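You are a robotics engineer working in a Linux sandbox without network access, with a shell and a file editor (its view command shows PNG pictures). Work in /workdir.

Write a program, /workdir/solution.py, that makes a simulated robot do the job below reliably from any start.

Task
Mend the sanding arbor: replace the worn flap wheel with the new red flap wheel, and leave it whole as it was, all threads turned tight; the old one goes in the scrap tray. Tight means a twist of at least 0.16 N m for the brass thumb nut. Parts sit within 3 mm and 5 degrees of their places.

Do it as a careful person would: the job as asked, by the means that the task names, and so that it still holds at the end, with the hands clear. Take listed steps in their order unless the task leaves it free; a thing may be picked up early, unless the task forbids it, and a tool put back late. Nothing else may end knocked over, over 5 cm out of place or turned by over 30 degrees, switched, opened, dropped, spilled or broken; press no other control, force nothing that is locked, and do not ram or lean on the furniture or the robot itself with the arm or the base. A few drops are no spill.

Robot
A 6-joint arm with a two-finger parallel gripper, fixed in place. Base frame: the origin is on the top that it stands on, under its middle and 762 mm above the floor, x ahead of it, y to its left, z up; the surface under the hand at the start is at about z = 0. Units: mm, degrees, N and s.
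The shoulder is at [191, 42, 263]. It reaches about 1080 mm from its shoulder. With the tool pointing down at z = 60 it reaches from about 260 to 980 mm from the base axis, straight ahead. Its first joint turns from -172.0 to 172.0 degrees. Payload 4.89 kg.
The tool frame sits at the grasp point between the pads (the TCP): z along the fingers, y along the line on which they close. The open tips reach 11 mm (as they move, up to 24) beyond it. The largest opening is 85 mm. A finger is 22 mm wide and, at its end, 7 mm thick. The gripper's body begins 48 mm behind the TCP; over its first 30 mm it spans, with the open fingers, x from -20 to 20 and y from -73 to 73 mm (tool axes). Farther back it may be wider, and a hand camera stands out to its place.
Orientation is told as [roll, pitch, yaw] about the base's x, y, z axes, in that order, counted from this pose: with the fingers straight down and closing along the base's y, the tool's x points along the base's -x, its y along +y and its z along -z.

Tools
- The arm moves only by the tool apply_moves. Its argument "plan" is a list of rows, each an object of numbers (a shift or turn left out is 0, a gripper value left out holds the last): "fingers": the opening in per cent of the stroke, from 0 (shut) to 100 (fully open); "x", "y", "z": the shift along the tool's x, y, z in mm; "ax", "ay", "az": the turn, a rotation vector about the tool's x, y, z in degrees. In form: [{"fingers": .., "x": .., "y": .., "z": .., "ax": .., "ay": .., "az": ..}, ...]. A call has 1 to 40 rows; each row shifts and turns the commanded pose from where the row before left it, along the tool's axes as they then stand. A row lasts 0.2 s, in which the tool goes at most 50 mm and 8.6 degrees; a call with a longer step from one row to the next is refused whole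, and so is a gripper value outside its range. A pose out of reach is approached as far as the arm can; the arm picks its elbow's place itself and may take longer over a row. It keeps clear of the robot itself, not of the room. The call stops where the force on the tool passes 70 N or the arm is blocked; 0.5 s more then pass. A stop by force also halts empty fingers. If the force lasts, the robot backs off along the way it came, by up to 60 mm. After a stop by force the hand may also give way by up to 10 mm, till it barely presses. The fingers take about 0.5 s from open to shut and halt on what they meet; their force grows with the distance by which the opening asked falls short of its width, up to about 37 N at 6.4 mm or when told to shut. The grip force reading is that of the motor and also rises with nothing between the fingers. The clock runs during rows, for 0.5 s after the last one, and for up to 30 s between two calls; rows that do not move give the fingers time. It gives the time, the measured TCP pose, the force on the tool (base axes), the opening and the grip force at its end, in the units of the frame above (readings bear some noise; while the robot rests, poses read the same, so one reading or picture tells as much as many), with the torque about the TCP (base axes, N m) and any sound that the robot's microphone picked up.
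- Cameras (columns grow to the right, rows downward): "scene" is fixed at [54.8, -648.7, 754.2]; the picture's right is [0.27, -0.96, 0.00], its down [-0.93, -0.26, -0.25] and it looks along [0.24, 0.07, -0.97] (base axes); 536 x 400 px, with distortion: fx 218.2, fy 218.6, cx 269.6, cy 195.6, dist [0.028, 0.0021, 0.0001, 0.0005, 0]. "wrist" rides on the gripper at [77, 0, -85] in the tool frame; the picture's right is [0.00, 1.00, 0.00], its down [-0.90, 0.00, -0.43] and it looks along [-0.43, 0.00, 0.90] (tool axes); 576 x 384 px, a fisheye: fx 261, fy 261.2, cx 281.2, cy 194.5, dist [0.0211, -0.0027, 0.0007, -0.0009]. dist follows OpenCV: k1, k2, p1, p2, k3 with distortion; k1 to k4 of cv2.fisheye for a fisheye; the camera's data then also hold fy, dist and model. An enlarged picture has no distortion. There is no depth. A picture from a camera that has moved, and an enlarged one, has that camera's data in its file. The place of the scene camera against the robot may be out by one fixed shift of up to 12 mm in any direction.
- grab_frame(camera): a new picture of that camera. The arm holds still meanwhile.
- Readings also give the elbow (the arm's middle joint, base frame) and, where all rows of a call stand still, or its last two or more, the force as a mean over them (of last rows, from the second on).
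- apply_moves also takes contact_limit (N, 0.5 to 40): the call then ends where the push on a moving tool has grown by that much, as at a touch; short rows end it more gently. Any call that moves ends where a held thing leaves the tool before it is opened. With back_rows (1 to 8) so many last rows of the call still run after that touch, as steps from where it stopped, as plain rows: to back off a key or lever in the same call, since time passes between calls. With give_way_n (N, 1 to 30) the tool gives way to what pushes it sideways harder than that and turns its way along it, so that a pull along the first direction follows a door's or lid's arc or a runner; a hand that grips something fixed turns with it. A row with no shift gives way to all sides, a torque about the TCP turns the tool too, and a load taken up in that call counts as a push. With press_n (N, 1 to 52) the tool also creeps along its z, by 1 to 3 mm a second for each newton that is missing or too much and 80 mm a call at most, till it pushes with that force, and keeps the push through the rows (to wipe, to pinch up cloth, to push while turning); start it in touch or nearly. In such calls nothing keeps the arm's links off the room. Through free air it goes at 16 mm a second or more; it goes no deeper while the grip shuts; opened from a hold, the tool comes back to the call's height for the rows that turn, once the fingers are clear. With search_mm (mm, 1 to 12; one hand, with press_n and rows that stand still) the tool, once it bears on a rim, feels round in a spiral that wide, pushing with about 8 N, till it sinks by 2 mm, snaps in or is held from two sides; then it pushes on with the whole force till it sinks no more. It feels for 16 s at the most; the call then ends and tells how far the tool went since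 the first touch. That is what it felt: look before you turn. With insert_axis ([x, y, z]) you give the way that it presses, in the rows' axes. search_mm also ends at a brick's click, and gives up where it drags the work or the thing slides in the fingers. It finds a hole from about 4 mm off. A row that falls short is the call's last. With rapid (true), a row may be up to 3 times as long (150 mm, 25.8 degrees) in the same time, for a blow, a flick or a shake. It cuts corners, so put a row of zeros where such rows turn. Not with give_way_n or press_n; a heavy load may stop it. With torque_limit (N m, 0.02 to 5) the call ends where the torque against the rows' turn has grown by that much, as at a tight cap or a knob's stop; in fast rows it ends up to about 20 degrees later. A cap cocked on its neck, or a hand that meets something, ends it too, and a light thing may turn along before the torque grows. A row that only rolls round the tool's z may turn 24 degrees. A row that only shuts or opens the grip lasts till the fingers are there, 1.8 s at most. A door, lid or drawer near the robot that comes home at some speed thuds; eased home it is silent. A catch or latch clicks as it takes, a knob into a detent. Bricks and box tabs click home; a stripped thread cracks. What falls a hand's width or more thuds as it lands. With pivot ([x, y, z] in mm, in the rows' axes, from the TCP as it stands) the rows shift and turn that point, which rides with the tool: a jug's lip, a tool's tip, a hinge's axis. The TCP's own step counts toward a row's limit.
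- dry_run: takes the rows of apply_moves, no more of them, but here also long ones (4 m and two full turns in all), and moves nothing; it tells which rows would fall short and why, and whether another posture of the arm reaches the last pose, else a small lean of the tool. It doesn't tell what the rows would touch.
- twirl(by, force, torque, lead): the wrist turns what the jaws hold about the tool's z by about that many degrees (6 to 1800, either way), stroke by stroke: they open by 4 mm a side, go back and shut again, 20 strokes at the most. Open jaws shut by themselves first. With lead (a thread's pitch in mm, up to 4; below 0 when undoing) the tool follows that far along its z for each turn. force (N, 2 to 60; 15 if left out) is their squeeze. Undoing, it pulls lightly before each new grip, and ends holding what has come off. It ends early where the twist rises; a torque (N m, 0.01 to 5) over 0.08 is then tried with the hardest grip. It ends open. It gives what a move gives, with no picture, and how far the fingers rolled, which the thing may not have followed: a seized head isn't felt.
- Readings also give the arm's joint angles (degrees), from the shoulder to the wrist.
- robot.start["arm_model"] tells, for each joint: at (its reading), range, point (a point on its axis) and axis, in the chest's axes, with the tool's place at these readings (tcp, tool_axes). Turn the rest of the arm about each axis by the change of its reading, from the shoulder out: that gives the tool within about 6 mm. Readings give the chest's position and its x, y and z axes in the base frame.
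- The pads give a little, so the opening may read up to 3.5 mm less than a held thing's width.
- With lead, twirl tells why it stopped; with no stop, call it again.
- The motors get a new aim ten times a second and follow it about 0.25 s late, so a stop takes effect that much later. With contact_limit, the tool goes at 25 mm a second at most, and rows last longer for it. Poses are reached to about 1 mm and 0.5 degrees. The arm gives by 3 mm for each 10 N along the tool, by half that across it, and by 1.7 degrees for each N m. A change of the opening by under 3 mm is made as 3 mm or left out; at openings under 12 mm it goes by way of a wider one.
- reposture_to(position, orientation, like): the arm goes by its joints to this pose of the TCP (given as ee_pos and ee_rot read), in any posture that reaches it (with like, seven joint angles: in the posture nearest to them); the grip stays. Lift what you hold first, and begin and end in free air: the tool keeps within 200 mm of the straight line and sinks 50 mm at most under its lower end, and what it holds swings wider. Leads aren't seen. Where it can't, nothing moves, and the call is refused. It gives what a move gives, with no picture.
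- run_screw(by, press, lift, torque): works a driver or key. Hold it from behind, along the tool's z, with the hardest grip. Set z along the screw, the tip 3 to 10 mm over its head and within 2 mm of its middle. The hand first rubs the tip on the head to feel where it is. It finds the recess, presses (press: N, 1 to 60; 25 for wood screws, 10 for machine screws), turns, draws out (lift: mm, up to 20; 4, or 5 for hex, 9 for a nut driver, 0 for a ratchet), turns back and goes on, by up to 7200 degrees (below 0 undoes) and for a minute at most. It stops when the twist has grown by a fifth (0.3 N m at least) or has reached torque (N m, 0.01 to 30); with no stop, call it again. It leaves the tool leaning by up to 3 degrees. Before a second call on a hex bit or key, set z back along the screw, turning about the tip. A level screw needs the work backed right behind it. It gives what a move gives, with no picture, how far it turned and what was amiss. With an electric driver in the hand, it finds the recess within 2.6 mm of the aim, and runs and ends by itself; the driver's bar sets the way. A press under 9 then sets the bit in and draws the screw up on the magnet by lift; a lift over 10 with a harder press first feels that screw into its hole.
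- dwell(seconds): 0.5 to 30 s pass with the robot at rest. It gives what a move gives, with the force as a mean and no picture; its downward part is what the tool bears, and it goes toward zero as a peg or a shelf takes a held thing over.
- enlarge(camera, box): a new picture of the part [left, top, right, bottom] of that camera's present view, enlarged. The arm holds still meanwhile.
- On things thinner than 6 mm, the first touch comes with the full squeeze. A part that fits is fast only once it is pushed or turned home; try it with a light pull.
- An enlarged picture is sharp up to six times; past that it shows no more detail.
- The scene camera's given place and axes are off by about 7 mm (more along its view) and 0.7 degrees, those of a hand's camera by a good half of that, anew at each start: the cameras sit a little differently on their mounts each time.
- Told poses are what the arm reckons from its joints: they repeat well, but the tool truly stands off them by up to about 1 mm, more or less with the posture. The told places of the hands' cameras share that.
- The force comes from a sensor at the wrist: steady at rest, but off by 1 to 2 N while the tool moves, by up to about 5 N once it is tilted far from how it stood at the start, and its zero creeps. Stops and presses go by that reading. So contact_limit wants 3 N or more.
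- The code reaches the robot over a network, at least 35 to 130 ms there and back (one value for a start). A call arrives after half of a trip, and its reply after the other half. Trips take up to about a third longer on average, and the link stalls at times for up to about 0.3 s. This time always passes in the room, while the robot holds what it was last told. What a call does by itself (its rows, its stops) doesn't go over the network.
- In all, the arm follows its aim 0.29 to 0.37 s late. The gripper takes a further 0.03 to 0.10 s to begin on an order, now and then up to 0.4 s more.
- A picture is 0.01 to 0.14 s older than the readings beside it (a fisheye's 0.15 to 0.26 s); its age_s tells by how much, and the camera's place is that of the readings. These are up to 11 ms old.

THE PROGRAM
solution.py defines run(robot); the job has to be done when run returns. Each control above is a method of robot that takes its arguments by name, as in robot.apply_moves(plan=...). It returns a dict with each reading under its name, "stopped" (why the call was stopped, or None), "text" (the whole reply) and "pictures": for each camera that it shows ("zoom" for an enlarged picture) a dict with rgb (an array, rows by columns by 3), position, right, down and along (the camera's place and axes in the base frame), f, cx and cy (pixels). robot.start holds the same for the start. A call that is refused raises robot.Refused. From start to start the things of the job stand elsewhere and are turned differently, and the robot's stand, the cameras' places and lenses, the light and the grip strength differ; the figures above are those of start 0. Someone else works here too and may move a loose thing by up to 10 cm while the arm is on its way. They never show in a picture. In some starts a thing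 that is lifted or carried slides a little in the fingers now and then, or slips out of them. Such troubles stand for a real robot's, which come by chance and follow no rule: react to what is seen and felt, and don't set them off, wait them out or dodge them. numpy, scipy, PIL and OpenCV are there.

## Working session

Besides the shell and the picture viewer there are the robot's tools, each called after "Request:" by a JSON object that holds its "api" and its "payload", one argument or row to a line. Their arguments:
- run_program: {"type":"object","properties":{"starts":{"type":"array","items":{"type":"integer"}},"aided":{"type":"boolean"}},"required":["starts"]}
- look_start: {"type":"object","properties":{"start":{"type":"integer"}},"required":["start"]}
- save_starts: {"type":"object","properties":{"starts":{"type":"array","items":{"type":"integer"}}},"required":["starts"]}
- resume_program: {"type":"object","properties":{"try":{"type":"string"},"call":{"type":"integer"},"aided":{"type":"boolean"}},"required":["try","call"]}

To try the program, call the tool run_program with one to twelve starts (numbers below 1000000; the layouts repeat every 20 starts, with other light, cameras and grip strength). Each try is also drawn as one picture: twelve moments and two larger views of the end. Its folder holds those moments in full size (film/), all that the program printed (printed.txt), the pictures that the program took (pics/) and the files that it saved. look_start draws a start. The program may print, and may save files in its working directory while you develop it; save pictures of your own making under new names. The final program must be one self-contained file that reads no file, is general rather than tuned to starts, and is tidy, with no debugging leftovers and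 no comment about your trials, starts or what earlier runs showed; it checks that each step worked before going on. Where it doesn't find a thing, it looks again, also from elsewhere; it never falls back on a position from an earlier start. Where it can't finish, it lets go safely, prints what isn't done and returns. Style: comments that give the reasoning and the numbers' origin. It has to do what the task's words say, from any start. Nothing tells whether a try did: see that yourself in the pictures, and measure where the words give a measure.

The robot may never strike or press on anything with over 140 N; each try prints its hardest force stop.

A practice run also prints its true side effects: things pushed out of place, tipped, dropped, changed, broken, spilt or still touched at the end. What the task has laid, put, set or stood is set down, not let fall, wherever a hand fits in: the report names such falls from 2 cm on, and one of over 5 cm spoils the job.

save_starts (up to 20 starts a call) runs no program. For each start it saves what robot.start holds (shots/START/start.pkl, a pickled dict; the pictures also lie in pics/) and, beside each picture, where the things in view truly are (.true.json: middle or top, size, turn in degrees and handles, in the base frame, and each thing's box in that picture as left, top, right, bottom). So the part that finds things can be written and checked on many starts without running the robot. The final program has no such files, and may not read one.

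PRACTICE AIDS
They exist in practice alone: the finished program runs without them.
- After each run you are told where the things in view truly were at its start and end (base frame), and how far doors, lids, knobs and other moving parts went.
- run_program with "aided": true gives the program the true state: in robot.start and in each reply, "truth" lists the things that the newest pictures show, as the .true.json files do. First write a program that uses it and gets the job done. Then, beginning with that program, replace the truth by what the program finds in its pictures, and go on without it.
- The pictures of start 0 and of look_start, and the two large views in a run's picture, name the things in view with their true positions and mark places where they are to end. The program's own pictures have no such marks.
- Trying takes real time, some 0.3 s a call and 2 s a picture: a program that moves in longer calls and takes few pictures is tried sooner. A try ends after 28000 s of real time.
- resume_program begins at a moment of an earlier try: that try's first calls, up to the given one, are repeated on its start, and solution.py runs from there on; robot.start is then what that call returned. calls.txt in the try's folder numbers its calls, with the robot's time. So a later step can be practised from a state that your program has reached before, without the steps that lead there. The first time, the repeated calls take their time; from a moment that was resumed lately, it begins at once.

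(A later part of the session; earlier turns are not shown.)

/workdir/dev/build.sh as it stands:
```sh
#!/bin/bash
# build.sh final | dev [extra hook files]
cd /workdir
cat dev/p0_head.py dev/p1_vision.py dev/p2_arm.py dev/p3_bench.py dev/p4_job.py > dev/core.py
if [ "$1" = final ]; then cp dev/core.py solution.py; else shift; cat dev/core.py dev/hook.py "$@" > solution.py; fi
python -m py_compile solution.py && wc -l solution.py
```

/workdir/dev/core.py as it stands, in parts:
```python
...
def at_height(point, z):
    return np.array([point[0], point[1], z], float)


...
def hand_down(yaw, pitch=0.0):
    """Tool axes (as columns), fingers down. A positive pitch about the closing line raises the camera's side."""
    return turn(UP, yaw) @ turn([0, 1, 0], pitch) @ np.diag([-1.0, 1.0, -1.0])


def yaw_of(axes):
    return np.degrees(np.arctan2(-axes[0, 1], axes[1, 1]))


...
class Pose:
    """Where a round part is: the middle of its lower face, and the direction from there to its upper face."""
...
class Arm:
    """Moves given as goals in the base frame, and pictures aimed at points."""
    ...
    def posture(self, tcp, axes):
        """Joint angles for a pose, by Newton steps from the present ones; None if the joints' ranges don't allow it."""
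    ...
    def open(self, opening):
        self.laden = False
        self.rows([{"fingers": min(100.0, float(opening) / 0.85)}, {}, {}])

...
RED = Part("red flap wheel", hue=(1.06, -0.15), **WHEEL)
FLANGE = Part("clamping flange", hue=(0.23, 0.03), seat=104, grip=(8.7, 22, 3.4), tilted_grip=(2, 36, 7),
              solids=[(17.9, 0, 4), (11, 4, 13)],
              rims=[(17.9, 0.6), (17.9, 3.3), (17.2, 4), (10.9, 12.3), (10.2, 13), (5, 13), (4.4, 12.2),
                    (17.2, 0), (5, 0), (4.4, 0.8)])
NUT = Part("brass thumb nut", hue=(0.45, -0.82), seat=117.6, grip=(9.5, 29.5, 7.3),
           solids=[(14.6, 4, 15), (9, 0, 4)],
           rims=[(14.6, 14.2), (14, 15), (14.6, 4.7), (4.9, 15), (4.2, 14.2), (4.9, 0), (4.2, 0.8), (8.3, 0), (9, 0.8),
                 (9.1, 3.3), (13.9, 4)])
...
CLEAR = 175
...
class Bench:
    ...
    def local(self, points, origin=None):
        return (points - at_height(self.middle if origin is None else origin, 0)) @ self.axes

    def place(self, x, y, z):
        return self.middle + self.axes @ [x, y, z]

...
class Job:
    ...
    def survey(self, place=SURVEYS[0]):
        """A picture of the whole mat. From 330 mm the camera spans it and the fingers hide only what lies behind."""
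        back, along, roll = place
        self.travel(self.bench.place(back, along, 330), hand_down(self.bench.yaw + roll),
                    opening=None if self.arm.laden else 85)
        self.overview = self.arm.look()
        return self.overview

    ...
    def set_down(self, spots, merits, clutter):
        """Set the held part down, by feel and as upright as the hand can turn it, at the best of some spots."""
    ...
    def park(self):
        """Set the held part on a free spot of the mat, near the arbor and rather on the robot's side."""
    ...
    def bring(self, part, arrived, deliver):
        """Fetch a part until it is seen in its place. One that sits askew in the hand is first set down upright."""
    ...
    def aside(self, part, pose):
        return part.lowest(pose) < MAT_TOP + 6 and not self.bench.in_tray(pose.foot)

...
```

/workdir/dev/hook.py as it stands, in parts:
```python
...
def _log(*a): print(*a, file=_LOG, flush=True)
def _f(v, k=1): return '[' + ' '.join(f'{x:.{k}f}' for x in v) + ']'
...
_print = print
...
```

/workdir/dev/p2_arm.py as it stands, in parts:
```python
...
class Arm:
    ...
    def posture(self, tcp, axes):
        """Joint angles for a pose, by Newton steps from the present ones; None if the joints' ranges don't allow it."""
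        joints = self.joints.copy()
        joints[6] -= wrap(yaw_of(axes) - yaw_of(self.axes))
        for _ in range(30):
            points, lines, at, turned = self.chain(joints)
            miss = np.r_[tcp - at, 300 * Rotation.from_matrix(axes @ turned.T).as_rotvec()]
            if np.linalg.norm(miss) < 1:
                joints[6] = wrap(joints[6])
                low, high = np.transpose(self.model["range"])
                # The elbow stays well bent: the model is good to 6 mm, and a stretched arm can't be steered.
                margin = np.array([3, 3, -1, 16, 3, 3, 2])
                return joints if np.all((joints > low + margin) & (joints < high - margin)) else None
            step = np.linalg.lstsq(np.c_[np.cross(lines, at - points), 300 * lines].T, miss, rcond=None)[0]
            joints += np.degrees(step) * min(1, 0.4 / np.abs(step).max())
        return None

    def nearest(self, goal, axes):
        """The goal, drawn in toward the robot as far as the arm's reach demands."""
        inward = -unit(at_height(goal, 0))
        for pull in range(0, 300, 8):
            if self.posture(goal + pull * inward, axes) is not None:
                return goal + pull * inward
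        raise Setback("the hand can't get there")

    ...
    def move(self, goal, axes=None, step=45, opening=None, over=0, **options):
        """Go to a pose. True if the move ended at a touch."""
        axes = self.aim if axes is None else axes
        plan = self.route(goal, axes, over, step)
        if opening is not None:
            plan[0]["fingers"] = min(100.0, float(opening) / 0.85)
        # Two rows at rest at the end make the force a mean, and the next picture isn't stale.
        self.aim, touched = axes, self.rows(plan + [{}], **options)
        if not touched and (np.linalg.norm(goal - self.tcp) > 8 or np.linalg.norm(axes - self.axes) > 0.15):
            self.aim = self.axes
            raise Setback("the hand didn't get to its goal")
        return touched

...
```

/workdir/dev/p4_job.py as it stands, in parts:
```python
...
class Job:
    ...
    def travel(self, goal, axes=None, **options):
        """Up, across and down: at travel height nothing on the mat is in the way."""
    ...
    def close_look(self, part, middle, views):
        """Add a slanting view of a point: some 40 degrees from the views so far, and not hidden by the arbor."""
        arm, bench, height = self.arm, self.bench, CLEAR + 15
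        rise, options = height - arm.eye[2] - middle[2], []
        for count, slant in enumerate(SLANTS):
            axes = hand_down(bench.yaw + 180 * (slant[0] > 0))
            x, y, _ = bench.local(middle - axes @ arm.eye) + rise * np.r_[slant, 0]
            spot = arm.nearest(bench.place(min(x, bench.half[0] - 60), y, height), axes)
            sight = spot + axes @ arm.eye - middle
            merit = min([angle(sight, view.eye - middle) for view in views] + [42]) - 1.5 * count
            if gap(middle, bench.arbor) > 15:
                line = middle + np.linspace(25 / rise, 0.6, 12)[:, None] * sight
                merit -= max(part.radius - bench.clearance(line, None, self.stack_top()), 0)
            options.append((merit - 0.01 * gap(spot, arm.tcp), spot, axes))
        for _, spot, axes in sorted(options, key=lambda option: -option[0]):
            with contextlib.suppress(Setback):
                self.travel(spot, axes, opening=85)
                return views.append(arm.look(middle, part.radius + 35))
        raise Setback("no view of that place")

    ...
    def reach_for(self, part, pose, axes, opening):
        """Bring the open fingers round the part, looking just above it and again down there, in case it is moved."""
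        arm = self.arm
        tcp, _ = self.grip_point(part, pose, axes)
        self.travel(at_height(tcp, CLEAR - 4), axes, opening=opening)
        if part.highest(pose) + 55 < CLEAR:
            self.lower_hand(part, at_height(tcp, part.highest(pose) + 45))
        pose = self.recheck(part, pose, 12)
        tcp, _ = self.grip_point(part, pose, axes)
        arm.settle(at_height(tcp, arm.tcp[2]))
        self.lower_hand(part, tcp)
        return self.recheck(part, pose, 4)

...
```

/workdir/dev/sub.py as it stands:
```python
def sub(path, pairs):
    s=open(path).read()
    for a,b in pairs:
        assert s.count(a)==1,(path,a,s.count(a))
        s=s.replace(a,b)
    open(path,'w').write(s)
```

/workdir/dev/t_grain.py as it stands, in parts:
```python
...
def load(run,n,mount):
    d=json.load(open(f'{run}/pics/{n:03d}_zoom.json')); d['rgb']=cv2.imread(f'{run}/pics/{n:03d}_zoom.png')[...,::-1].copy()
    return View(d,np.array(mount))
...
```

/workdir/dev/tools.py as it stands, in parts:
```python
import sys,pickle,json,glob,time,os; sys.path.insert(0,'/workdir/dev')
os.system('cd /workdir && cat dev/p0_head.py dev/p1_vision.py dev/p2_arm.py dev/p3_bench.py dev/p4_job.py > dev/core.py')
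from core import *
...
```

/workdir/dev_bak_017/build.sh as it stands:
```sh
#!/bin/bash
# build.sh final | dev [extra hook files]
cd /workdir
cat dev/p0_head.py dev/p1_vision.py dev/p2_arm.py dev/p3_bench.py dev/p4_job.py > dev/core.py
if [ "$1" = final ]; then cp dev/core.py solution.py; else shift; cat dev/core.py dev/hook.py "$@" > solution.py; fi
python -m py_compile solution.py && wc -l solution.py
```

```bash
cd /workdir; cat > /tmp/e.py <<'EOF'
import sys; sys.path.insert(0, 'dev')
from sub import sub
sub('dev/p2_arm.py', [("""        if not touched and (np.linalg.norm(goal - self.tcp) > 8 or np.linalg.norm(axes - self.axes) > 0.15):
""", """        # The arm gives by 3 mm for each 10 N, so a press may leave it up to 10 mm short.
        if not touched and (np.linalg.norm(goal - self.tcp) > 12 or np.linalg.norm(axes - self.axes) > 0.15):
""")])
sub('dev/p4_job.py', [("""            spot = arm.nearest(bench.place(min(x, bench.half[0] - 60), y, height), axes)
""", """            try:
                spot = arm.nearest(bench.place(min(x, bench.half[0] - 60), y, height), axes)
            except Setback:
                continue
"""),
("""        self.travel(at_height(tcp, CLEAR - 4), axes, opening=opening)
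        if part.highest""", """        try:
            self.travel(at_height(tcp, CLEAR - 4), axes, opening=opening)
        except Setback:
            self.blocked_yaws.append(yaw_of(axes))
            raise
        if part.highest""")])
EOF
python /tmp/e.py; grep -n "nearest(" dev/p*.py; cat dev/h_move.py; sed -n 541,580p runs/034_start107/log.txt | grep -v "close_look\|FIT fit" | cut -c1-170
```

```text
dev/p2_arm.py:65:    def nearest(self, goal, axes):
dev/p2_arm.py:100:        stops = [(self.nearest(at_height(goal, over), aim), aim) for aim in turns if goal[2] < over - 3]
dev/p2_arm.py:146:            self.rows(self.route(self.nearest(at_height(self.tcp, z), self.axes), self.axes, 0, 45) + [{}])
dev/p2_arm.py:153:            self.move(self.nearest(at_height(self.tcp, max(self.tcp[2], z)), axes), axes)
dev/p4_job.py:29:        goal = self.arm.nearest(goal, axes)
dev/p4_job.py:63:            arm.move(arm.nearest(at_height(arm.tcp, 370), hand_down(0)), hand_down(yaw_of(arm.axes) + 120))
dev/p4_job.py:166:                spot = arm.nearest(bench.place(min(x, bench.half[0] - 60), y, height), axes)

# ---- dev: push the holder (or the tray) aside behind the program's back
_rf = Job.reach_for
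def _push(s, centre, half, by):
    arm, b = s.arm, s.bench
    axes = hand_down(b.yaw, -15); start = centre + b.axes @ [-(half + 28), 0, 44]
    s.travel(start, axes, opening=0)
    arm.rows(arm.route(start + b.axes @ [by + 12, 0, 0], axes, 0, 6))
    arm.move(arm.tcp - b.axes @ [15, 0, 0], axes); arm.withdraw(CLEAR)
    _log('PUSHED')
def _reach(s, part, pose, axes, opening):
    k = _S['k'] = _S.get('k', 0) + 1
    want = _S.setdefault('want', {(145, -720): 1, (195, -620): 2, (245, -720): 3, (195, -720): 4, (195, -570): 5, (245, -620): 6, (95, -670): 7, (95, -720): -3}.get((round(s.bench.arbor[0] / 5) * 5, round(s.bench.arbor[1] / 10) * 10), 4))
    if k == want: _push(s, s.bench.arbor, 40, 65)
    if k == -want: _push(s, s.bench.tray + s.bench.axes @ [0, 30, 0], 70, 70)
    return _rf(s, part, pose, axes, opening)
Job.reach_for = _reach
702 1143.5 apply open<release [200.1 -825.0 52.9] [0.1 -0.1 0.0] F [-0.8 0.5 0.2] Mz 0.0 w 11.9     
703 1145.2 apply withdraw<release [200.4 -824.5 175.3] [0.0 -0.1 0.0] F [-0.4 1.0 0.4] Mz -0.03 w 11.9     
    FIT inspect<locate brass thumb nut [706, 709] mid [200.1 -840.7 19.5] axis [-0.0 0.0] t0.0 score 0.66 TRUE [201 -842 20] y165 t0 0.3s
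711 1159.1 apply survey<surveys [201.9 -716.4 330.1] [-0.4 0.1 0.3] F [-0.7 0.4 -0.2] Mz -0.01 w 85.3     
714 1161.3 apply look_round<pick [259.3 -840.4 189.3] [0.3 0.1 -0.3] F [-0.4 0.2 0.1] Mz -0.03 w 85.3     
    GRIP brass thumb nut yaw -0 pitch 0 open 47.5 room -3.2
719 1163.5 apply nudge<pick [200.4 -832.8 175.1] [-0.1 -0.3 0.3] F [-0.6 0.3 -0.3] Mz -0.02 w 0.0     
720 1169.2 apply nudge<pick [198.8 -833.3 57.7] [0.2 0.1 -0.2] F [-0.4 0.3 0.1] Mz 0.0 w 0.0 contact_limit=5    
721 1171.5 apply nudge<pick [199.6 -832.7 49.2] [-0.1 0.4 -0.2] F [0.0 0.8 -0.3] Mz 0.01 w 0.0 contact_limit=3   stopped in row 8: the force on the tool changed by as muc
722 1174.3 apply nudge<pick [199.8 -813.1 41.1] [-0.1 0.1 0.2] F [-0.7 0.2 0.2] Mz 0.01 w 0.0 press_n=4    
PRINT the hand didn't get to its goal; looking again
723 1175.8 apply open<release [199.8 -813.1 41.1] [-0.1 0.0 0.2] F [-0.7 0.4 0.2] Mz 0.01 w 11.9     
724 1177.4 apply withdraw<release [199.9 -813.4 174.6] [-0.1 0.1 0.2] F [-0.2 0.8 0.4] Mz -0.01 w 11.9     
    FIT inspect<locate brass thumb nut [727, 730] mid [200.3 -846.3 19.3] axis [-0.0 -0.0] t0.0 score 0.68 TRUE [201 -848 20] y165 t0 0.4s
732 1191.3 apply survey<surveys [201.1 -716.8 330.9] [-0.1 0.2 0.1] F [-0.4 0.3 -0.1] Mz 0.0 w 85.3     
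735 1193.5 apply look_round<pick [261.2 -845.8 189.8] [-0.2 0.0 0.1] F [-0.1 -0.1 0.2] Mz -0.01 w 85.3     
    GRIP brass thumb nut yaw 60 pitch 0 open 47.5 room -3.0
740 1195.6 apply nudge<pick [200.1 -842.5 174.6] [0.0 -0.1 0.1] F [-0.9 0.5 -0.2] Mz 0.0 w 0.0     
741 1201.3 apply nudge<pick [200.6 -842.4 57.6] [0.0 -0.1 0.1] F [-0.5 0.5 0.1] Mz -0.01 w 0.0 contact_limit=5    
742 1203.7 apply nudge<pick [200.8 -842.2 49.1] [0.1 0.0 -0.4] F [-0.4 0.3 0.3] Mz 0.01 w 0.0 contact_limit=3   stopped in row 9: the force on the tool changed by as much
743 1206.6 apply nudge<pick [200.2 -822.4 44.7] [0.1 0.3 0.1] F [-0.8 0.3 0.2] Mz 0.04 w 0.0 press_n=4    
744 1208.2 apply nudge<pick [199.7 -822.4 175.5] [0.1 0.3 0.1] F [-0.8 0.6 0.3] Mz -0.01 w 0.0     
PRINT the brass thumb nut lay in a tight spot; looking again
745 1209.7 apply open<release [199.7 -822.4 175.4] [0.1 0.3 0.1] F [-0.7 0.3 -0.2] Mz -0.01 w 11.9     
    FIT inspect<locate brass thumb nut [748, 751] mid [199.8 -844.5 19.2] axis [-0.0 0.0] t0.0 score 0.66 TRUE [200 -846 20] y164 t0 0.3s
753 1223.5 apply survey<surveys [201.1 -716.8 330.4] [0.0 -0.2 -0.3] F [-0.3 0.3 -0.2] Mz -0.03 w 85.3     
756 1225.7 apply look_round<pick [259.7 -843.8 190.1] [-0.1 0.3 0.2] F [-0.6 -0.2 -0.0] Mz -0.01 w 85.3     
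    GRIP brass thumb nut yaw -90 pitch 0 open 47.5 room -2.8
761 1228.0 apply nudge<pick [199.9 -845.0 175.0] [0.1 0.0 0.2] F [-0.7 0.2 0.2] Mz -0.01 w 0.0     
762 1233.7 apply nudge<pick [200.3 -845.0 57.2] [0.0 0.0 -0.2] F [-0.6 0.5 0.4] Mz 0.02 w 0.0 contact_limit=5    
763 1236.0 apply nudge<pick [200.2 -844.9 49.1] [0.1 0.0 -0.2] F [-0.5 0.4 0.7] Mz 0.02 w 0.0 contact_limit=3   stopped in row 8: the force on the tool changed by as much
764 1238.8 apply nudge<pick [200.2 -826.1 49.4] [-0.3 0.0 0.3] F [-0.8 -1.6 3.4] Mz 0.0 w 0.0 press_n=4    
765 1240.5 apply nudge<pick [200.2 -825.6 172.5] [-0.1 0.0 0.3] F [-0.6 0.9 -0.1] Mz 0.0 w 0.0     
PRINT the brass thumb nut lay in a tight spot; looking again
```

```bash
cd /workdir; cat > dev/h_corner.py <<'EOF'

# ---- dev: put parts at the mat's ends and corners, forget where, and fetch them back
def print(*a, **k):
    if 'file' in k: _print(*a, **k)
    else: _print('PRINT', *a, file=_LOG, flush=True)
def _steps(s):
    def cycle():
        b = s.bench
        sign = np.sign(b.local(b.arbor)[1] - b.local(b.tray)[1])
        for part, x, y in ((RED, -118, 278), (RED, -40, 280), (RED, 40, 280), (RED, 118, 270), (NUT, -125, 270), (NUT, -125, 90), (FLANGE, -60, 275), (FLANGE, -128, -90), (RED, 110, -280)):
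            done = []
            def deliver():
                if done: done.append(1); return s.park()
                done.append(_S['t'])
                spot = b.place(x, sign * y, 0)
                clutter = s.clutter(part, s.survey(), b.middle, 380)
                _log('TOSS', 'corner', part.name, _f(spot))
                s.set_down([spot], [0], clutter if clutter.query(spot[:2])[0] < 30 else None)
                s.where[part] = Pose(s.where[part].foot + b.axes @ [30 * -np.sign(x), -sign * np.sign(y) * 70, 0])
            s.bring(part, lambda part, pose: len(done) > 1 and s.aside(part, pose), deliver)
            _log('CYCLE', part.name, '%.0f s' % (_S['t'] - done[0]))
    return [('bench', s.find_bench), ('arbor', s.find_arbor), ('cycle', cycle)]
Job.steps = _steps
EOF
dev/build.sh dev dev/h_corner.py
```

```text
1627 solution.py
```

Request:
{"api": "run_program", "payload": {
  "starts": [101,116,114,118,119,112],
  "aided": true
}}

```text
start 101: the program ran to its end; ended at 1081 s after 736 calls; force stops 0; side effects: none; picture: runs/035_start101/film.png
truly, at the start (base frame, mm): red flap wheel middle [255.0, -381.0, 27.0], turned 31.0 degrees; clamping flange middle [195.0, -620.0, 111.0], turned -90.0 degrees; brass thumb nut middle [195.0, -620.0, 125.0], turned -90.0 degrees; worn flap wheel middle [195.0, -620.0, 89.0], turned -90.0 degrees; scrap tray top [195.0, -825.0, 16.0], turned -90.0 degrees; arbor holder middle [195.0, -620.0, 69.0], turned -90.0 degrees; blue flap wheel middle [150.0, -430.0, 27.0], turned -90.0 degrees; flap wheel board middle [250.0, -620.0, 15.0], turned -90.0 degrees
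truly, at the end (base frame, mm): red flap wheel middle [281.0, -508.0, 27.0], turned -23.0 degrees; clamping flange middle [295.0, -672.0, 19.0], turned 174.0 degrees; brass thumb nut middle [296.0, -598.0, 20.0], turned -157.0 degrees; worn flap wheel middle [195.0, -620.0, 89.0], turned -90.0 degrees; scrap tray top [195.0, -825.0, 16.0], turned -90.0 degrees; flap wheel leaflet middle [497.0, -627.0, 143.0], turned -91.0 degrees; flap wheel board middle [250.0, -620.0, 15.0], turned -90.0 degrees; arbor holder middle [195.0, -620.0, 69.0], turned -90.0 degrees; scrap tray middle [195.0, -825.0, 30.0], turned -90.0 degrees; blue flap wheel middle [150.0, -430.0, 27.0], turned -90.0 degrees; extraction switch middle [475.0, -302.0, 46.0], turned to 0.0 degrees (shut 0.0, open 90.0)
truly, parts that move: extraction switch turns from 0 (shut) to 90 (open) degrees: 0 at the start, 0 to 0 on the way, 0 at the end; drill power switch turns from 0 (shut) to 90 (open) degrees: 0 at the start, 0 to 0 on the way, 0 at the end

start 116: the program ran to its end; ended at 1295 s after 843 calls; force stops 0; side effects: none; picture: runs/035_start116/film.png
truly, at the start (base frame, mm): red flap wheel middle [191.0, -467.0, 27.0], turned -156.0 degrees; clamping flange middle [195.0, -570.0, 111.0], turned -90.0 degrees; brass thumb nut middle [195.0, -570.0, 125.0], turned -90.0 degrees; worn flap wheel middle [195.0, -570.0, 89.0], turned -90.0 degrees; scrap tray top [195.0, -775.0, 16.0], turned -90.0 degrees; arbor holder middle [195.0, -570.0, 69.0], turned -90.0 degrees; scrap tray middle [195.0, -775.0, 30.0], turned -90.0 degrees; flap wheel board middle [250.0, -570.0, 15.0], turned -90.0 degrees; blue flap wheel middle [150.0, -380.0, 27.0], turned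 -90.0 degrees
truly, at the end (base frame, mm): red flap wheel middle [263.0, -454.0, 27.0], turned -99.0 degrees; clamping flange middle [187.0, -293.0, 19.0], turned -120.0 degrees; brass thumb nut middle [309.0, -545.0, 20.0], turned -136.0 degrees; worn flap wheel middle [195.0, -569.0, 89.0], turned -90.0 degrees; scrap tray top [195.0, -775.0, 16.0], turned -90.0 degrees; blue flap wheel middle [150.0, -380.0, 27.0], turned -90.0 degrees; drill bit middle [350.0, -119.0, 65.0], turned -90.0 degrees; extraction switch middle [475.0, -252.0, 46.0], turned to 0.0 degrees (shut 0.0, open 90.0); drill bit middle [350.0, -67.0, 65.0], turned -90.0 degrees; bit stand middle [350.0, -80.0, 20.0], turned -90.0 degrees; drill power switch middle [475.0, -168.0, 46.0], turned to 0.0 degrees (shut 0.0, open 90.0); drill bit middle [350.0, -41.0, 65.0], turned -90.0 degrees; arbor holder middle [195.0, -569.0, 69.0], turned -90.0 degrees; flap wheel board middle [250.0, -570.0, 15.0], turned -90.0 degrees; flap wheel leaflet middle [490.0, -570.0, 143.0], turned -90.0 degrees
truly, parts that move: extraction switch turns from 0 (shut) to 90 (open) degrees: 0 at the start, 0 to 0 on the way, 0 at the end; drill power switch turns from 0 (shut) to 90 (open) degrees: 0 at the start, 0 to 0 on the way, 0 at the end

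start 114: the program ran to its end; ended at 1106 s after 914 calls; force stops 0; side effects: none; picture: runs/035_start114/film.png
truly, at the start (base frame, mm): red flap wheel middle [210.0, -504.0, 27.0], turned -29.0 degrees; clamping flange middle [95.0, -670.0, 111.0], turned -90.0 degrees; brass thumb nut middle [95.0, -670.0, 125.0], turned -90.0 degrees; worn flap wheel middle [95.0, -670.0, 89.0], turned -90.0 degrees; scrap tray top [95.0, -875.0, 16.0], turned -90.0 degrees; blue flap wheel middle [50.0, -480.0, 27.0], turned -90.0 degrees; arbor holder middle [95.0, -670.0, 69.0], turned -90.0 degrees; flap wheel board middle [150.0, -670.0, 15.0], turned -90.0 degrees
truly, at the end (base frame, mm): red flap wheel middle [121.0, -549.0, 27.0], turned -85.0 degrees; clamping flange middle [195.0, -730.0, 19.0], turned -152.0 degrees; brass thumb nut middle [196.0, -640.0, 20.0], turned -111.0 degrees; worn flap wheel middle [95.0, -670.0, 89.0], turned -90.0 degrees; scrap tray top [94.0, -884.0, 16.0], turned -92.0 degrees; arbor holder middle [95.0, -670.0, 69.0], turned -90.0 degrees; flap wheel board middle [150.0, -670.0, 15.0], turned -90.0 degrees; flap wheel leaflet middle [395.0, -768.0, 143.0], turned -90.0 degrees; blue flap wheel middle [50.0, -480.0, 27.0], turned -90.0 degrees; scrap tray middle [94.0, -884.0, 30.0], turned -92.0 degrees; extraction switch middle [375.0, -352.0, 46.0], turned to 0.0 degrees (shut 0.0, open 90.0)
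truly, parts that move: extraction switch turns from 0 (shut) to 90 (open) degrees: 0 at the start, 0 to 0 on the way, 0 at the end; drill power switch turns from 0 (shut) to 90 (open) degrees: 0 at the start, 0 to 0 on the way, 0 at the end

start 118: the program ran to its end; ended at 1070 s after 736 calls; force stops 0; side effects: none; picture: runs/035_start118/film.png
truly, at the start (base frame, mm): red flap wheel middle [84.0, 552.0, 27.0], turned -122.0 degrees; clamping flange middle [265.0, 612.0, 111.0], turned 45.0 degrees; brass thumb nut middle [265.0, 612.0, 125.0], turned 45.0 degrees; worn flap wheel middle [265.0, 612.0, 89.0], turned 45.0 degrees; scrap tray top [410.0, 757.0, 16.0], turned 45.0 degrees
truly, at the end (base frame, mm): red flap wheel middle [125.0, 597.0, 27.0], turned -163.0 degrees; clamping flange middle [179.0, 671.0, 19.0], turned -26.0 degrees; brass thumb nut middle [190.0, 532.0, 20.0], turned -6.0 degrees; worn flap wheel middle [265.0, 611.0, 89.0], turned 45.0 degrees; scrap tray top [410.0, 757.0, 16.0], turned 45.0 degrees; flap wheel leaflet middle [57.0, 820.0, 143.0], turned 45.0 degrees; flap wheel board middle [226.0, 651.0, 15.0], turned 45.0 degrees; arbor holder middle [265.0, 611.0, 69.0], turned 45.0 degrees; scrap tray middle [410.0, 757.0, 30.0], turned 45.0 degrees; blue flap wheel middle [163.0, 445.0, 27.0], turned 45.0 degrees; extraction switch middle [-157.0, 585.0, 46.0], turned to 0.0 degrees (shut 0.0, open 90.0)
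truly, parts that move: extraction switch turns from 0 (shut) to 90 (open) degrees: 0 at the start, 0 to 0 on the way, 0 at the end; drill power switch turns from 0 (shut) to 90 (open) degrees: 0 at the start, 0 to 0 on the way, 0 at the end

start 119: the program ran to its end; ended at 1172 s after 766 calls; force stops 0; side effects: none; picture: runs/035_start119/film.png
truly, at the start (base frame, mm): red flap wheel middle [328.0, -578.0, 27.0], turned -3.0 degrees; clamping flange middle [245.0, -620.0, 111.0], turned -90.0 degrees; brass thumb nut middle [245.0, -620.0, 125.0], turned -90.0 degrees; worn flap wheel middle [245.0, -620.0, 89.0], turned -90.0 degrees; scrap tray top [245.0, -825.0, 16.0], turned -90.0 degrees; blue flap wheel middle [200.0, -430.0, 27.0], turned -90.0 degrees; arbor holder middle [245.0, -620.0, 69.0], turned -90.0 degrees; flap wheel board middle [300.0, -620.0, 15.0], turned -90.0 degrees; flap wheel leaflet middle [540.0, -620.0, 143.0], turned -90.0 degrees
truly, at the end (base frame, mm): red flap wheel middle [335.0, -512.0, 27.0], turned 75.0 degrees; clamping flange middle [349.0, -661.0, 19.0], turned -158.0 degrees; brass thumb nut middle [244.0, -512.0, 20.0], turned -137.0 degrees; worn flap wheel middle [245.0, -620.0, 89.0], turned -90.0 degrees; scrap tray top [245.0, -825.0, 16.0], turned -90.0 degrees; flap wheel leaflet middle [540.0, -620.0, 143.0], turned -90.0 degrees; flap wheel board middle [300.0, -620.0, 15.0], turned -90.0 degrees; arbor holder middle [245.0, -620.0, 69.0], turned -90.0 degrees; scrap tray middle [245.0, -825.0, 30.0], turned -90.0 degrees; blue flap wheel middle [200.0, -430.0, 27.0], turned -90.0 degrees; extraction switch middle [525.0, -302.0, 46.0], turned to 0.0 degrees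 (shut 0.0, open 90.0); plywood strip middle [599.0, -676.0, 576.0], turned -92.0 degrees
truly, parts that move: extraction switch turns from 0 (shut) to 90 (open) degrees: 0 at the start, 0 to 0 on the way, 0 at the end; drill power switch turns from 0 (shut) to 90 (open) degrees: 0 at the start, 0 to 0 on the way, 0 at the end; top bench drawer slides from 0 (shut) to 400 (open) mm: 0 at the start, 0 to 0 on the way, 0 at the end

start 112: the program ran to its end; ended at 1651 s after 1298 calls; force stops 0; side effects: none; picture: runs/035_start112/film.png
truly, at the start (base frame, mm): red flap wheel middle [3.0, -732.0, 27.0], turned 8.0 degrees; clamping flange middle [95.0, -720.0, 111.0], turned -90.0 degrees; brass thumb nut middle [95.0, -720.0, 125.0], turned -90.0 degrees; worn flap wheel middle [95.0, -720.0, 89.0], turned -90.0 degrees; scrap tray top [95.0, -925.0, 16.0], turned -90.0 degrees
truly, at the end (base frame, mm): red flap wheel middle [258.0, -1015.0, 27.0], turned -35.0 degrees; clamping flange middle [201.0, -691.0, 19.0], turned -41.0 degrees; brass thumb nut middle [126.0, -601.0, 20.0], turned -86.0 degrees; worn flap wheel middle [95.0, -720.0, 89.0], turned -90.0 degrees; scrap tray top [95.0, -925.0, 16.0], turned -90.0 degrees; scrap tray middle [95.0, -925.0, 30.0], turned -90.0 degrees; arbor holder middle [95.0, -720.0, 69.0], turned -90.0 degrees; flap wheel board middle [150.0, -720.0, 15.0], turned -90.0 degrees; flap wheel leaflet middle [389.0, -720.0, 143.0], turned -90.0 degrees; blue flap wheel middle [50.0, -530.0, 27.0], turned -90.0 degrees
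truly, parts that move: drill power switch turns from 0 (shut) to 90 (open) degrees: 0 at the start, 0 to 0 on the way, 0 at the end; extraction switch turns from 0 (shut) to 90 (open) degrees: 0 at the start, 0 to 0 on the way, 0 at the end
```

```bash
cd /workdir; for d in runs/035_*; do echo == $d; grep -h "PRINT\|TOSS\|CYCLE" $d/log.txt | cut -c1-150 | uniq -c; done
```

```text
== runs/035_start101
      1 TOSS corner red flap wheel [132.0 -342.0 0.0]
      1 CYCLE red flap wheel 71 s
      1 PRINT the red flap wheel is no longer where it was; looking again
      1 TOSS corner red flap wheel [210.0 -340.0 0.0]
      1 CYCLE red flap wheel 66 s
      1 PRINT the part slipped out of the fingers; looking again
      1 CYCLE red flap wheel 42 s
      1 TOSS corner red flap wheel [368.0 -350.0 0.0]
      1 CYCLE red flap wheel 66 s
      1 TOSS corner brass thumb nut [125.0 -350.0 0.0]
      1 CYCLE brass thumb nut 82 s
      1 TOSS corner brass thumb nut [125.0 -530.0 0.0]
      1 CYCLE brass thumb nut 64 s
      1 TOSS corner clamping flange [190.0 -345.0 0.0]
      1 CYCLE clamping flange 67 s
      1 TOSS corner clamping flange [122.0 -710.0 0.0]
      1 CYCLE clamping flange 68 s
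      1 TOSS corner red flap wheel [360.0 -900.0 0.0]
      2 PRINT the part slipped out of the fingers; looking again
      1 CYCLE red flap wheel 109 s
      1 PRINT The arbor has the red wheel, its nut is tight, and the worn wheel lies in the tray.
== runs/035_start112
      1 TOSS corner red flap wheel [27.2 -444.6 0.0]
      1 PRINT the part slipped out of the fingers; looking again
      1 CYCLE red flap wheel 110 s
      1 TOSS corner red flap wheel [105.2 -443.2 0.0]
      1 CYCLE red flap wheel 64 s
      1 TOSS corner red flap wheel [185.2 -443.8 0.0]
      1 CYCLE red flap wheel 64 s
      1 TOSS corner red flap wheel [263.2 -454.4 0.0]
      1 PRINT the part slipped out of the fingers; looking again
      1 CYCLE red flap wheel 66 s
      1 TOSS corner brass thumb nut [20.2 -452.6 0.0]
      1 CYCLE brass thumb nut 130 s
      1 TOSS corner brass thumb nut [18.8 -632.6 0.0]
      1 CYCLE brass thumb nut 62 s
      1 TOSS corner clamping flange [85.2 -448.1 0.0]
      1 CYCLE clamping flange 62 s
      1 TOSS corner clamping flange [14.4 -812.5 0.0]
      1 CYCLE clamping flange 75 s
      1 TOSS corner red flap wheel [250.9 -1004.4 0.0]
     23 PRINT the hand has no way to get there; looking again
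      1 PRINT Stopped: the red flap wheel couldn't be put in its place. Not done: cycle.
== runs/035_start114
      1 PRINT the part slipped out of the fingers; looking again
      1 CYCLE red flap wheel 40 s
      1 TOSS corner red flap wheel [110.5 -397.0 0.0]
      1 CYCLE red flap wheel 66 s
      1 TOSS corner red flap wheel [190.5 -397.0 0.0]
      1 CYCLE red flap wheel 63 s
      1 TOSS corner red flap wheel [268.5 -407.0 0.0]
      1 CYCLE red flap wheel 63 s
      1 TOSS corner brass thumb nut [25.5 -407.0 0.0]
      1 CYCLE brass thumb nut 128 s
      1 TOSS corner brass thumb nut [25.5 -587.0 0.0]
      1 CYCLE brass thumb nut 63 s
      1 PRINT the part slipped out of the fingers; looking again
      1 CYCLE clamping flange 79 s
      1 TOSS corner clamping flange [22.5 -767.0 0.0]
      1 CYCLE clamping flange 66 s
      1 TOSS corner red flap wheel [260.5 -957.0 0.0]
      1 CYCLE red flap wheel 125 s
      1 PRINT The arbor has the red wheel, its nut is tight, and the worn wheel lies in the tray.
== runs/035_start116
      1 TOSS corner red flap wheel [129.0 -290.5 0.0]
      1 CYCLE red flap wheel 111 s
      1 TOSS corner red flap wheel [207.0 -288.5 0.0]
      1 CYCLE red flap wheel 108 s
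      1 TOSS corner red flap wheel [287.0 -288.5 0.0]
      1 CYCLE red flap wheel 62 s
      1 TOSS corner red flap wheel [365.0 -298.5 0.0]
      1 CYCLE red flap wheel 62 s
      1 TOSS corner brass thumb nut [122.0 -298.5 0.0]
      1 CYCLE brass thumb nut 128 s
      1 TOSS corner brass thumb nut [122.0 -478.5 0.0]
      1 CYCLE brass thumb nut 60 s
      1 TOSS corner clamping flange [187.0 -293.5 0.0]
     23 PRINT the hand has no way to get there; looking again
      1 PRINT Stopped: the clamping flange couldn't be put in its place. Not done: cycle.
== runs/035_start118
      1 TOSS corner red flap wheel [116.9 375.0 0.0]
      1 CYCLE red flap wheel 70 s
      1 TOSS corner red flap wheel [60.3 428.7 0.0]
      1 CYCLE red flap wheel 64 s
      1 TOSS corner red flap wheel [3.7 485.3 0.0]
      1 CYCLE red flap wheel 65 s
      1 TOSS corner red flap wheel [-44.4 547.5 0.0]
      1 CYCLE red flap wheel 65 s
      1 TOSS corner brass thumb nut [127.5 375.7 0.0]
      1 CYCLE brass thumb nut 74 s
      1 TOSS corner brass thumb nut [254.7 503.0 0.0]
      1 CYCLE brass thumb nut 64 s
      1 TOSS corner clamping flange [78.0 418.1 0.0]
      1 CYCLE clamping flange 62 s
      1 TOSS corner clamping flange [384.1 628.1 0.0]
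      1 CYCLE clamping flange 67 s
      1 TOSS corner red flap wheel [350.2 930.8 0.0]
      1 CYCLE red flap wheel 125 s
      1 PRINT The arbor has the red wheel, its nut is tight, and the worn wheel lies in the tray.
== runs/035_start119
      1 TOSS corner red flap wheel [185.0 -347.5 0.0]
      1 CYCLE red flap wheel 70 s
      1 TOSS corner red flap wheel [263.0 -345.5 0.0]
      1 CYCLE red flap wheel 68 s
      1 TOSS corner red flap wheel [343.0 -345.5 0.0]
      1 PRINT the red flap wheel is no longer where it was; looking again
      1 CYCLE red flap wheel 98 s
      1 TOSS corner red flap wheel [421.0 -355.5 0.0]
      1 CYCLE red flap wheel 68 s
      1 TOSS corner brass thumb nut [178.0 -355.5 0.0]
      1 CYCLE brass thumb nut 80 s
      1 TOSS corner brass thumb nut [178.0 -535.5 0.0]
      1 CYCLE brass thumb nut 68 s
      1 TOSS corner clamping flange [243.0 -350.5 0.0]
      1 CYCLE clamping flange 66 s
      1 TOSS corner clamping flange [175.0 -715.5 0.0]
      1 CYCLE clamping flange 74 s
      1 TOSS corner red flap wheel [413.0 -905.5 0.0]
      1 CYCLE red flap wheel 132 s
      1 PRINT The arbor has the red wheel, its nut is tight, and the worn wheel lies in the tray.
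```

```bash
cd /workdir; n=$(grep -n "TOSS corner clamping" runs/035_start116/log.txt | head -1 | cut -d: -f1); sed -n "$((n-3)),$((n+42))p" runs/035_start116/log.txt | grep -v "FIT fit" | cut -c1-170; python - <<'EOF'
import pickle,glob
s=pickle.load(open(sorted(glob.glob('shots/*/start.pkl'))[0],'rb')); print(s['arm_model']['range'])
EOF
```

```text
593 904.0 apply sticks<pick [195.6 -568.9 160.3] [0.0 0.1 -0.1] F [-0.5 -0.1 -0.3] Mz -0.04 w 22.0 contact_limit=10    
594 905.3 apply withdraw<survey [195.5 -569.0 175.2] [0.0 0.1 -0.1] F [-0.4 0.1 -0.1] Mz -0.03 w 22.0     
596 907.2 apply survey<deliver [196.6 -568.2 330.1] [0.0 0.1 -0.1] F [-0.5 0.2 0.2] Mz -0.04 w 22.0     
TOSS corner clamping flange [187.0 -293.5 0.0]
600 910.5 apply set_down<deliver [191.1 -297.0 85.6] [-0.2 11.9 -29.8] F [-0.2 -2.2 -0.6] Mz -0.04 w 22.0     
601 912.8 apply set_down<deliver [191.8 -295.8 52.9] [0.3 11.7 -30.2] F [-0.3 -1.7 0.1] Mz -0.04 w 22.0 contact_limit=5    
602 914.9 apply set_down<deliver [191.9 -295.9 44.7] [-0.2 12.0 -29.8] F [-0.3 -1.8 0.3] Mz -0.04 w 22.0 contact_limit=4   stopped in row 8: the force on the tool changed
603 916.3 apply open<release [191.9 -295.9 44.7] [-0.2 12.0 -29.8] F [-0.3 -1.9 0.7] Mz -0.05 w 34.0     
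604 918.0 apply withdraw<release [192.0 -295.5 175.6] [-0.2 12.0 -29.8] F [-0.5 -0.7 0.8] Mz -0.06 w 34.0     
606 920.4 apply close_look<inspect [255.7 -249.6 190.2] [0.1 -0.1 -0.3] F [-0.6 -0.0 0.5] Mz -0.02 w 84.8     
609 923.0 apply close_look<inspect [256.6 -475.8 189.8] [-0.1 0.0 0.2] F [-0.3 -0.1 0.8] Mz -0.01 w 84.8     
    FIT inspect<locate clamping flange [607, 610] mid [185.2 -319.2 48.4] axis [-0.0 0.0] t180.0 score 0.06 TRUE [187 -293 19] y-120 t0 2.4s
612 927.4 apply survey<surveys [196.5 -567.8 330.1] [-0.1 0.0 0.2] F [-0.8 0.2 0.9] Mz -0.03 w 84.8     
615 930.4 apply close_look<inspect [225.2 -409.8 189.6] [-0.1 0.0 -0.3] F [-0.3 -0.0 0.3] Mz 0.01 w 84.8     
618 936.6 apply close_look<inspect [235.2 -295.3 190.2] [-0.3 -0.2 -179.9] F [-0.4 -0.4 0.5] Mz -0.01 w 84.8     
    FIT inspect<locate clamping flange [616, 619] mid [186.9 -293.3 18.9] axis [-0.0 0.0] t0.0 score 0.78 TRUE [187 -293 19] y-120 t0 0.4s
621 942.7 apply look_round<pick [247.0 -293.5 189.9] [-0.1 -0.2 0.0] F [-0.7 -0.2 0.6] Mz -0.01 w 84.8     
PRINT the hand has no way to get there; looking again
623 944.3 apply open<release [247.0 -293.5 189.9] [-0.1 -0.2 -0.1] F [-0.6 -0.3 0.5] Mz -0.01 w 84.8     
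625 946.5 apply close_look<inspect [225.5 -407.7 190.2] [-0.1 0.2 -0.1] F [-0.6 -0.7 0.7] Mz -0.02 w 84.8     
628 952.7 apply close_look<inspect [237.4 -293.5 190.4] [0.1 0.1 -179.7] F [-0.7 -0.3 0.7] Mz -0.01 w 84.8     
    FIT inspect<locate clamping flange [626, 629] mid [186.9 -293.4 19.1] axis [0.0 0.0] t0.0 score 0.78 TRUE [187 -293 19] y-120 t0 0.4s
631 958.8 apply look_round<pick [246.3 -293.3 191.2] [0.3 0.1 -0.4] F [-0.8 -0.1 0.5] Mz -0.01 w 84.8     
PRINT the hand has no way to get there; looking again
633 960.4 apply open<release [246.3 -293.4 191.2] [0.3 0.1 -0.4] F [-0.8 -0.3 0.5] Mz -0.01 w 84.8     
635 962.5 apply close_look<inspect [227.0 -408.0 189.3] [0.0 -0.2 0.2] F [-0.3 -0.6 0.3] Mz -0.02 w 84.8     
638 968.7 apply close_look<inspect [236.3 -293.6 189.1] [0.1 -0.4 -179.9] F [-0.5 -0.3 0.4] Mz -0.01 w 84.8     
    FIT inspect<locate clamping flange [636, 639] mid [186.9 -293.5 19.1] axis [0.0 0.0] t0.0 score 0.78 TRUE [187 -293 19] y-120 t0 0.3s
641 974.8 apply look_round<pick [247.3 -293.0 189.0] [0.2 -0.2 0.0] F [-0.6 -0.1 0.5] Mz -0.01 w 84.8     
PRINT the hand has no way to get there; looking again
643 976.4 apply open<release [247.3 -293.0 188.9] [0.2 -0.2 0.0] F [-0.7 -0.1 0.5] Mz -0.01 w 84.8     
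645 978.5 apply close_look<inspect [225.6 -408.3 190.2] [-0.3 -0.1 0.0] F [-0.4 -0.7 0.8] Mz 0.0 w 84.8     
648 984.6 apply close_look<inspect [237.6 -293.6 190.6] [0.1 0.1 -179.9] F [-0.3 -0.4 0.5] Mz -0.01 w 84.8     
    FIT inspect<locate clamping flange [646, 649] mid [186.8 -293.3 18.9] axis [0.0 0.0] t0.0 score 0.78 TRUE [187 -293 19] y-120 t0 0.3s
651 990.7 apply look_round<pick [246.5 -293.2 191.1] [-0.1 0.1 -0.5] F [-0.6 -0.1 0.3] Mz -0.01 w 84.8     
PRINT the hand has no way to get there; looking again
653 992.2 apply open<release [246.5 -293.2 191.1] [-0.1 0.1 -0.5] F [-0.5 -0.1 0.3] Mz -0.01 w 84.8     
655 994.4 apply close_look<inspect [226.4 -408.1 189.1] [0.2 0.1 0.0] F [-0.3 -0.7 0.4] Mz 0.0 w 84.8     
658 1000.5 apply close_look<inspect [236.1 -293.4 189.1] [0.2 0.1 -179.8] F [-0.5 -0.4 0.2] Mz -0.03 w 84.8     
    FIT inspect<locate clamping flange [656, 659] mid [186.9 -293.5 19.2] axis [-0.0 0.0] t0.0 score 0.79 TRUE [187 -293 19] y-120 t0 0.4s
661 1006.6 apply look_round<pick [247.7 -293.2 188.9] [0.1 0.1 0.2] F [-0.5 0.1 0.5] Mz -0.02 w 84.8     
PRINT the hand has no way to get there; looking again
663 1008.2 apply open<release [247.7 -293.2 188.9] [0.1 0.1 0.1] F [-0.5 -0.0 0.4] Mz -0.02 w 84.8     
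665 1010.3 apply close_look<inspect [225.9 -408.1 190.4] [0.1 0.1 0.1] F [-0.3 -0.7 0.7] Mz -0.03 w 84.8     
668 1016.5 apply close_look<inspect [236.3 -293.8 190.4] [-0.1 0.5 179.8] F [-0.3 -0.3 0.4] Mz 0.01 w 84.8     
    FIT inspect<locate clamping flange [666, 669] mid [186.9 -293.3 19.2] axis [0.0 0.0] t0.0 score 0.78 TRUE [187 -293 19] y-120 t0 0.4s
[[-170.0, 170.0], [-95.0, 112.0], [0.0, 0.0], [2.0, 164.0], [-66.0, 273.0], [-170.0, 170.0], [-175.0, 175.0]]
```

```bash
cd /workdir; cat > /tmp/t.py <<'EOF'
import pickle, sys, numpy as np
sys.path.insert(0,'dev')
import core
from core import *
class R: pass
r=R(); r.start=pickle.load(open('shots/16/start.pkl','rb'))
r.start.setdefault('stopped',None)
a=Arm(r); print(a.joints)
a.model=dict(a.model, range=[[-400,400]]*7)
for p in [(187,-293,43),(187,-293,175),(129,-290,43),(129,-290,175),(100,-260,43),(60,-250,190),(250,-1000,43),(95,-925,43),(145,-925,60)]:
    j=a.posture(np.array(p,float),hand_down(0)); print(p, None if j is None else j.round(0))
EOF
ls shots | head -30 | tr '\n' ' '; python /tmp/t.py
```

```text
0 1 10 100 101 102 103 104 105 106 107 108 109 11 110 111 112 113 114 115 116 117 118 12 13 14 15 16 17 18 [ 82.  -91.4   0.   81.9  -9.4  90.   82.1]
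(187, -293, 43) [ 138. -144.    0.  123.  -21.   90.  138.]
(187, -293, 175) [ 138. -124.    0.  118.   -5.   90.  138.]
(129, -290, 43) [ 130. -145.    0.  127.  -19.   90.  130.]
(129, -290, 175) [ 130. -124.    0.  122.   -2.   90.  130.]
(100, -260, 43) [ 129. -147.    0.  133.  -14.   90.  129.]
(60, -250, 190) [ 122. -121.    0.  129.    8.   90.  122.]
(250, -1000, 43) None
(95, -925, 43) None
(145, -925, 60) None
```

```bash
cd /workdir; cat >> /tmp/t.py <<'EOF'
print()
a.joints=np.array([-70,-28,0,112,84,90,-70.]); a.axes=hand_down(0)
for p in [(187,-293,43),(187,-293,175),(129,-290,43),(129,-290,175),(100,-260,43),(100,-260,190),(60,-250,190),(250,-1000,43),(95,-925,43),(145,-925,60)]:
    j=a.posture(np.array(p,float),hand_down(0)); print(p, None if j is None else j.round(0))
EOF
python /tmp/t.py | tail -10
```

```text
(187, -293, 43) [-91.  16.  -0. 153. 170.  90. -91.]
(187, -293, 175) [-91. -14.   0. 145. 131.  90. -91.]
(129, -290, 43) [-103.   15.   -0.  157.  172.   90. -103.]
(129, -290, 175) [-103.  -19.   -0.  148.  129.   90. -103.]
(100, -260, 43) [-112.   13.    0.  163.  176.   90. -112.]
(100, -260, 190) [-112.  -30.   -0.  150.  121.   90. -112.]
(60, -250, 190) [-122.  -33.   -0.  152.  118.   90. -122.]
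(250, -1000, 43) None
(95, -925, 43) [-96.  86.   0.   6.  91.  90. -96.]
(145, -925, 60) None
```

```bash
cd /workdir; cat > /tmp/e.py <<'EOF'
import sys; sys.path.insert(0, 'dev')
from sub import sub
sub('dev/p2_arm.py', [("""                # The elbow stays well bent: the model is good to 6 mm, and a stretched arm can't be steered.
                margin = np.array([3, 3, -1, 16, 3, 3, 2])
                return joints if np.all((joints > low + margin) & (joints < high - margin)) else None
""", """                margin = np.array([3, 3, -1, 3, 3, 3, 2])
                # The elbow stays well bent: the model is good to 6 mm, and a stretched arm can't be steered.
                bent = joints[3] > low[3] + 16
                return joints if bent and np.all((joints > low + margin) & (joints < high - margin)) else None
""")])
sub('dev/h_corner.py', [(", (RED, 110, -280))", ", (FLANGE, -120, 280))")])
EOF
python /tmp/e.py; dev/build.sh dev dev/h_corner.py
```

```text
1628 solution.py
```

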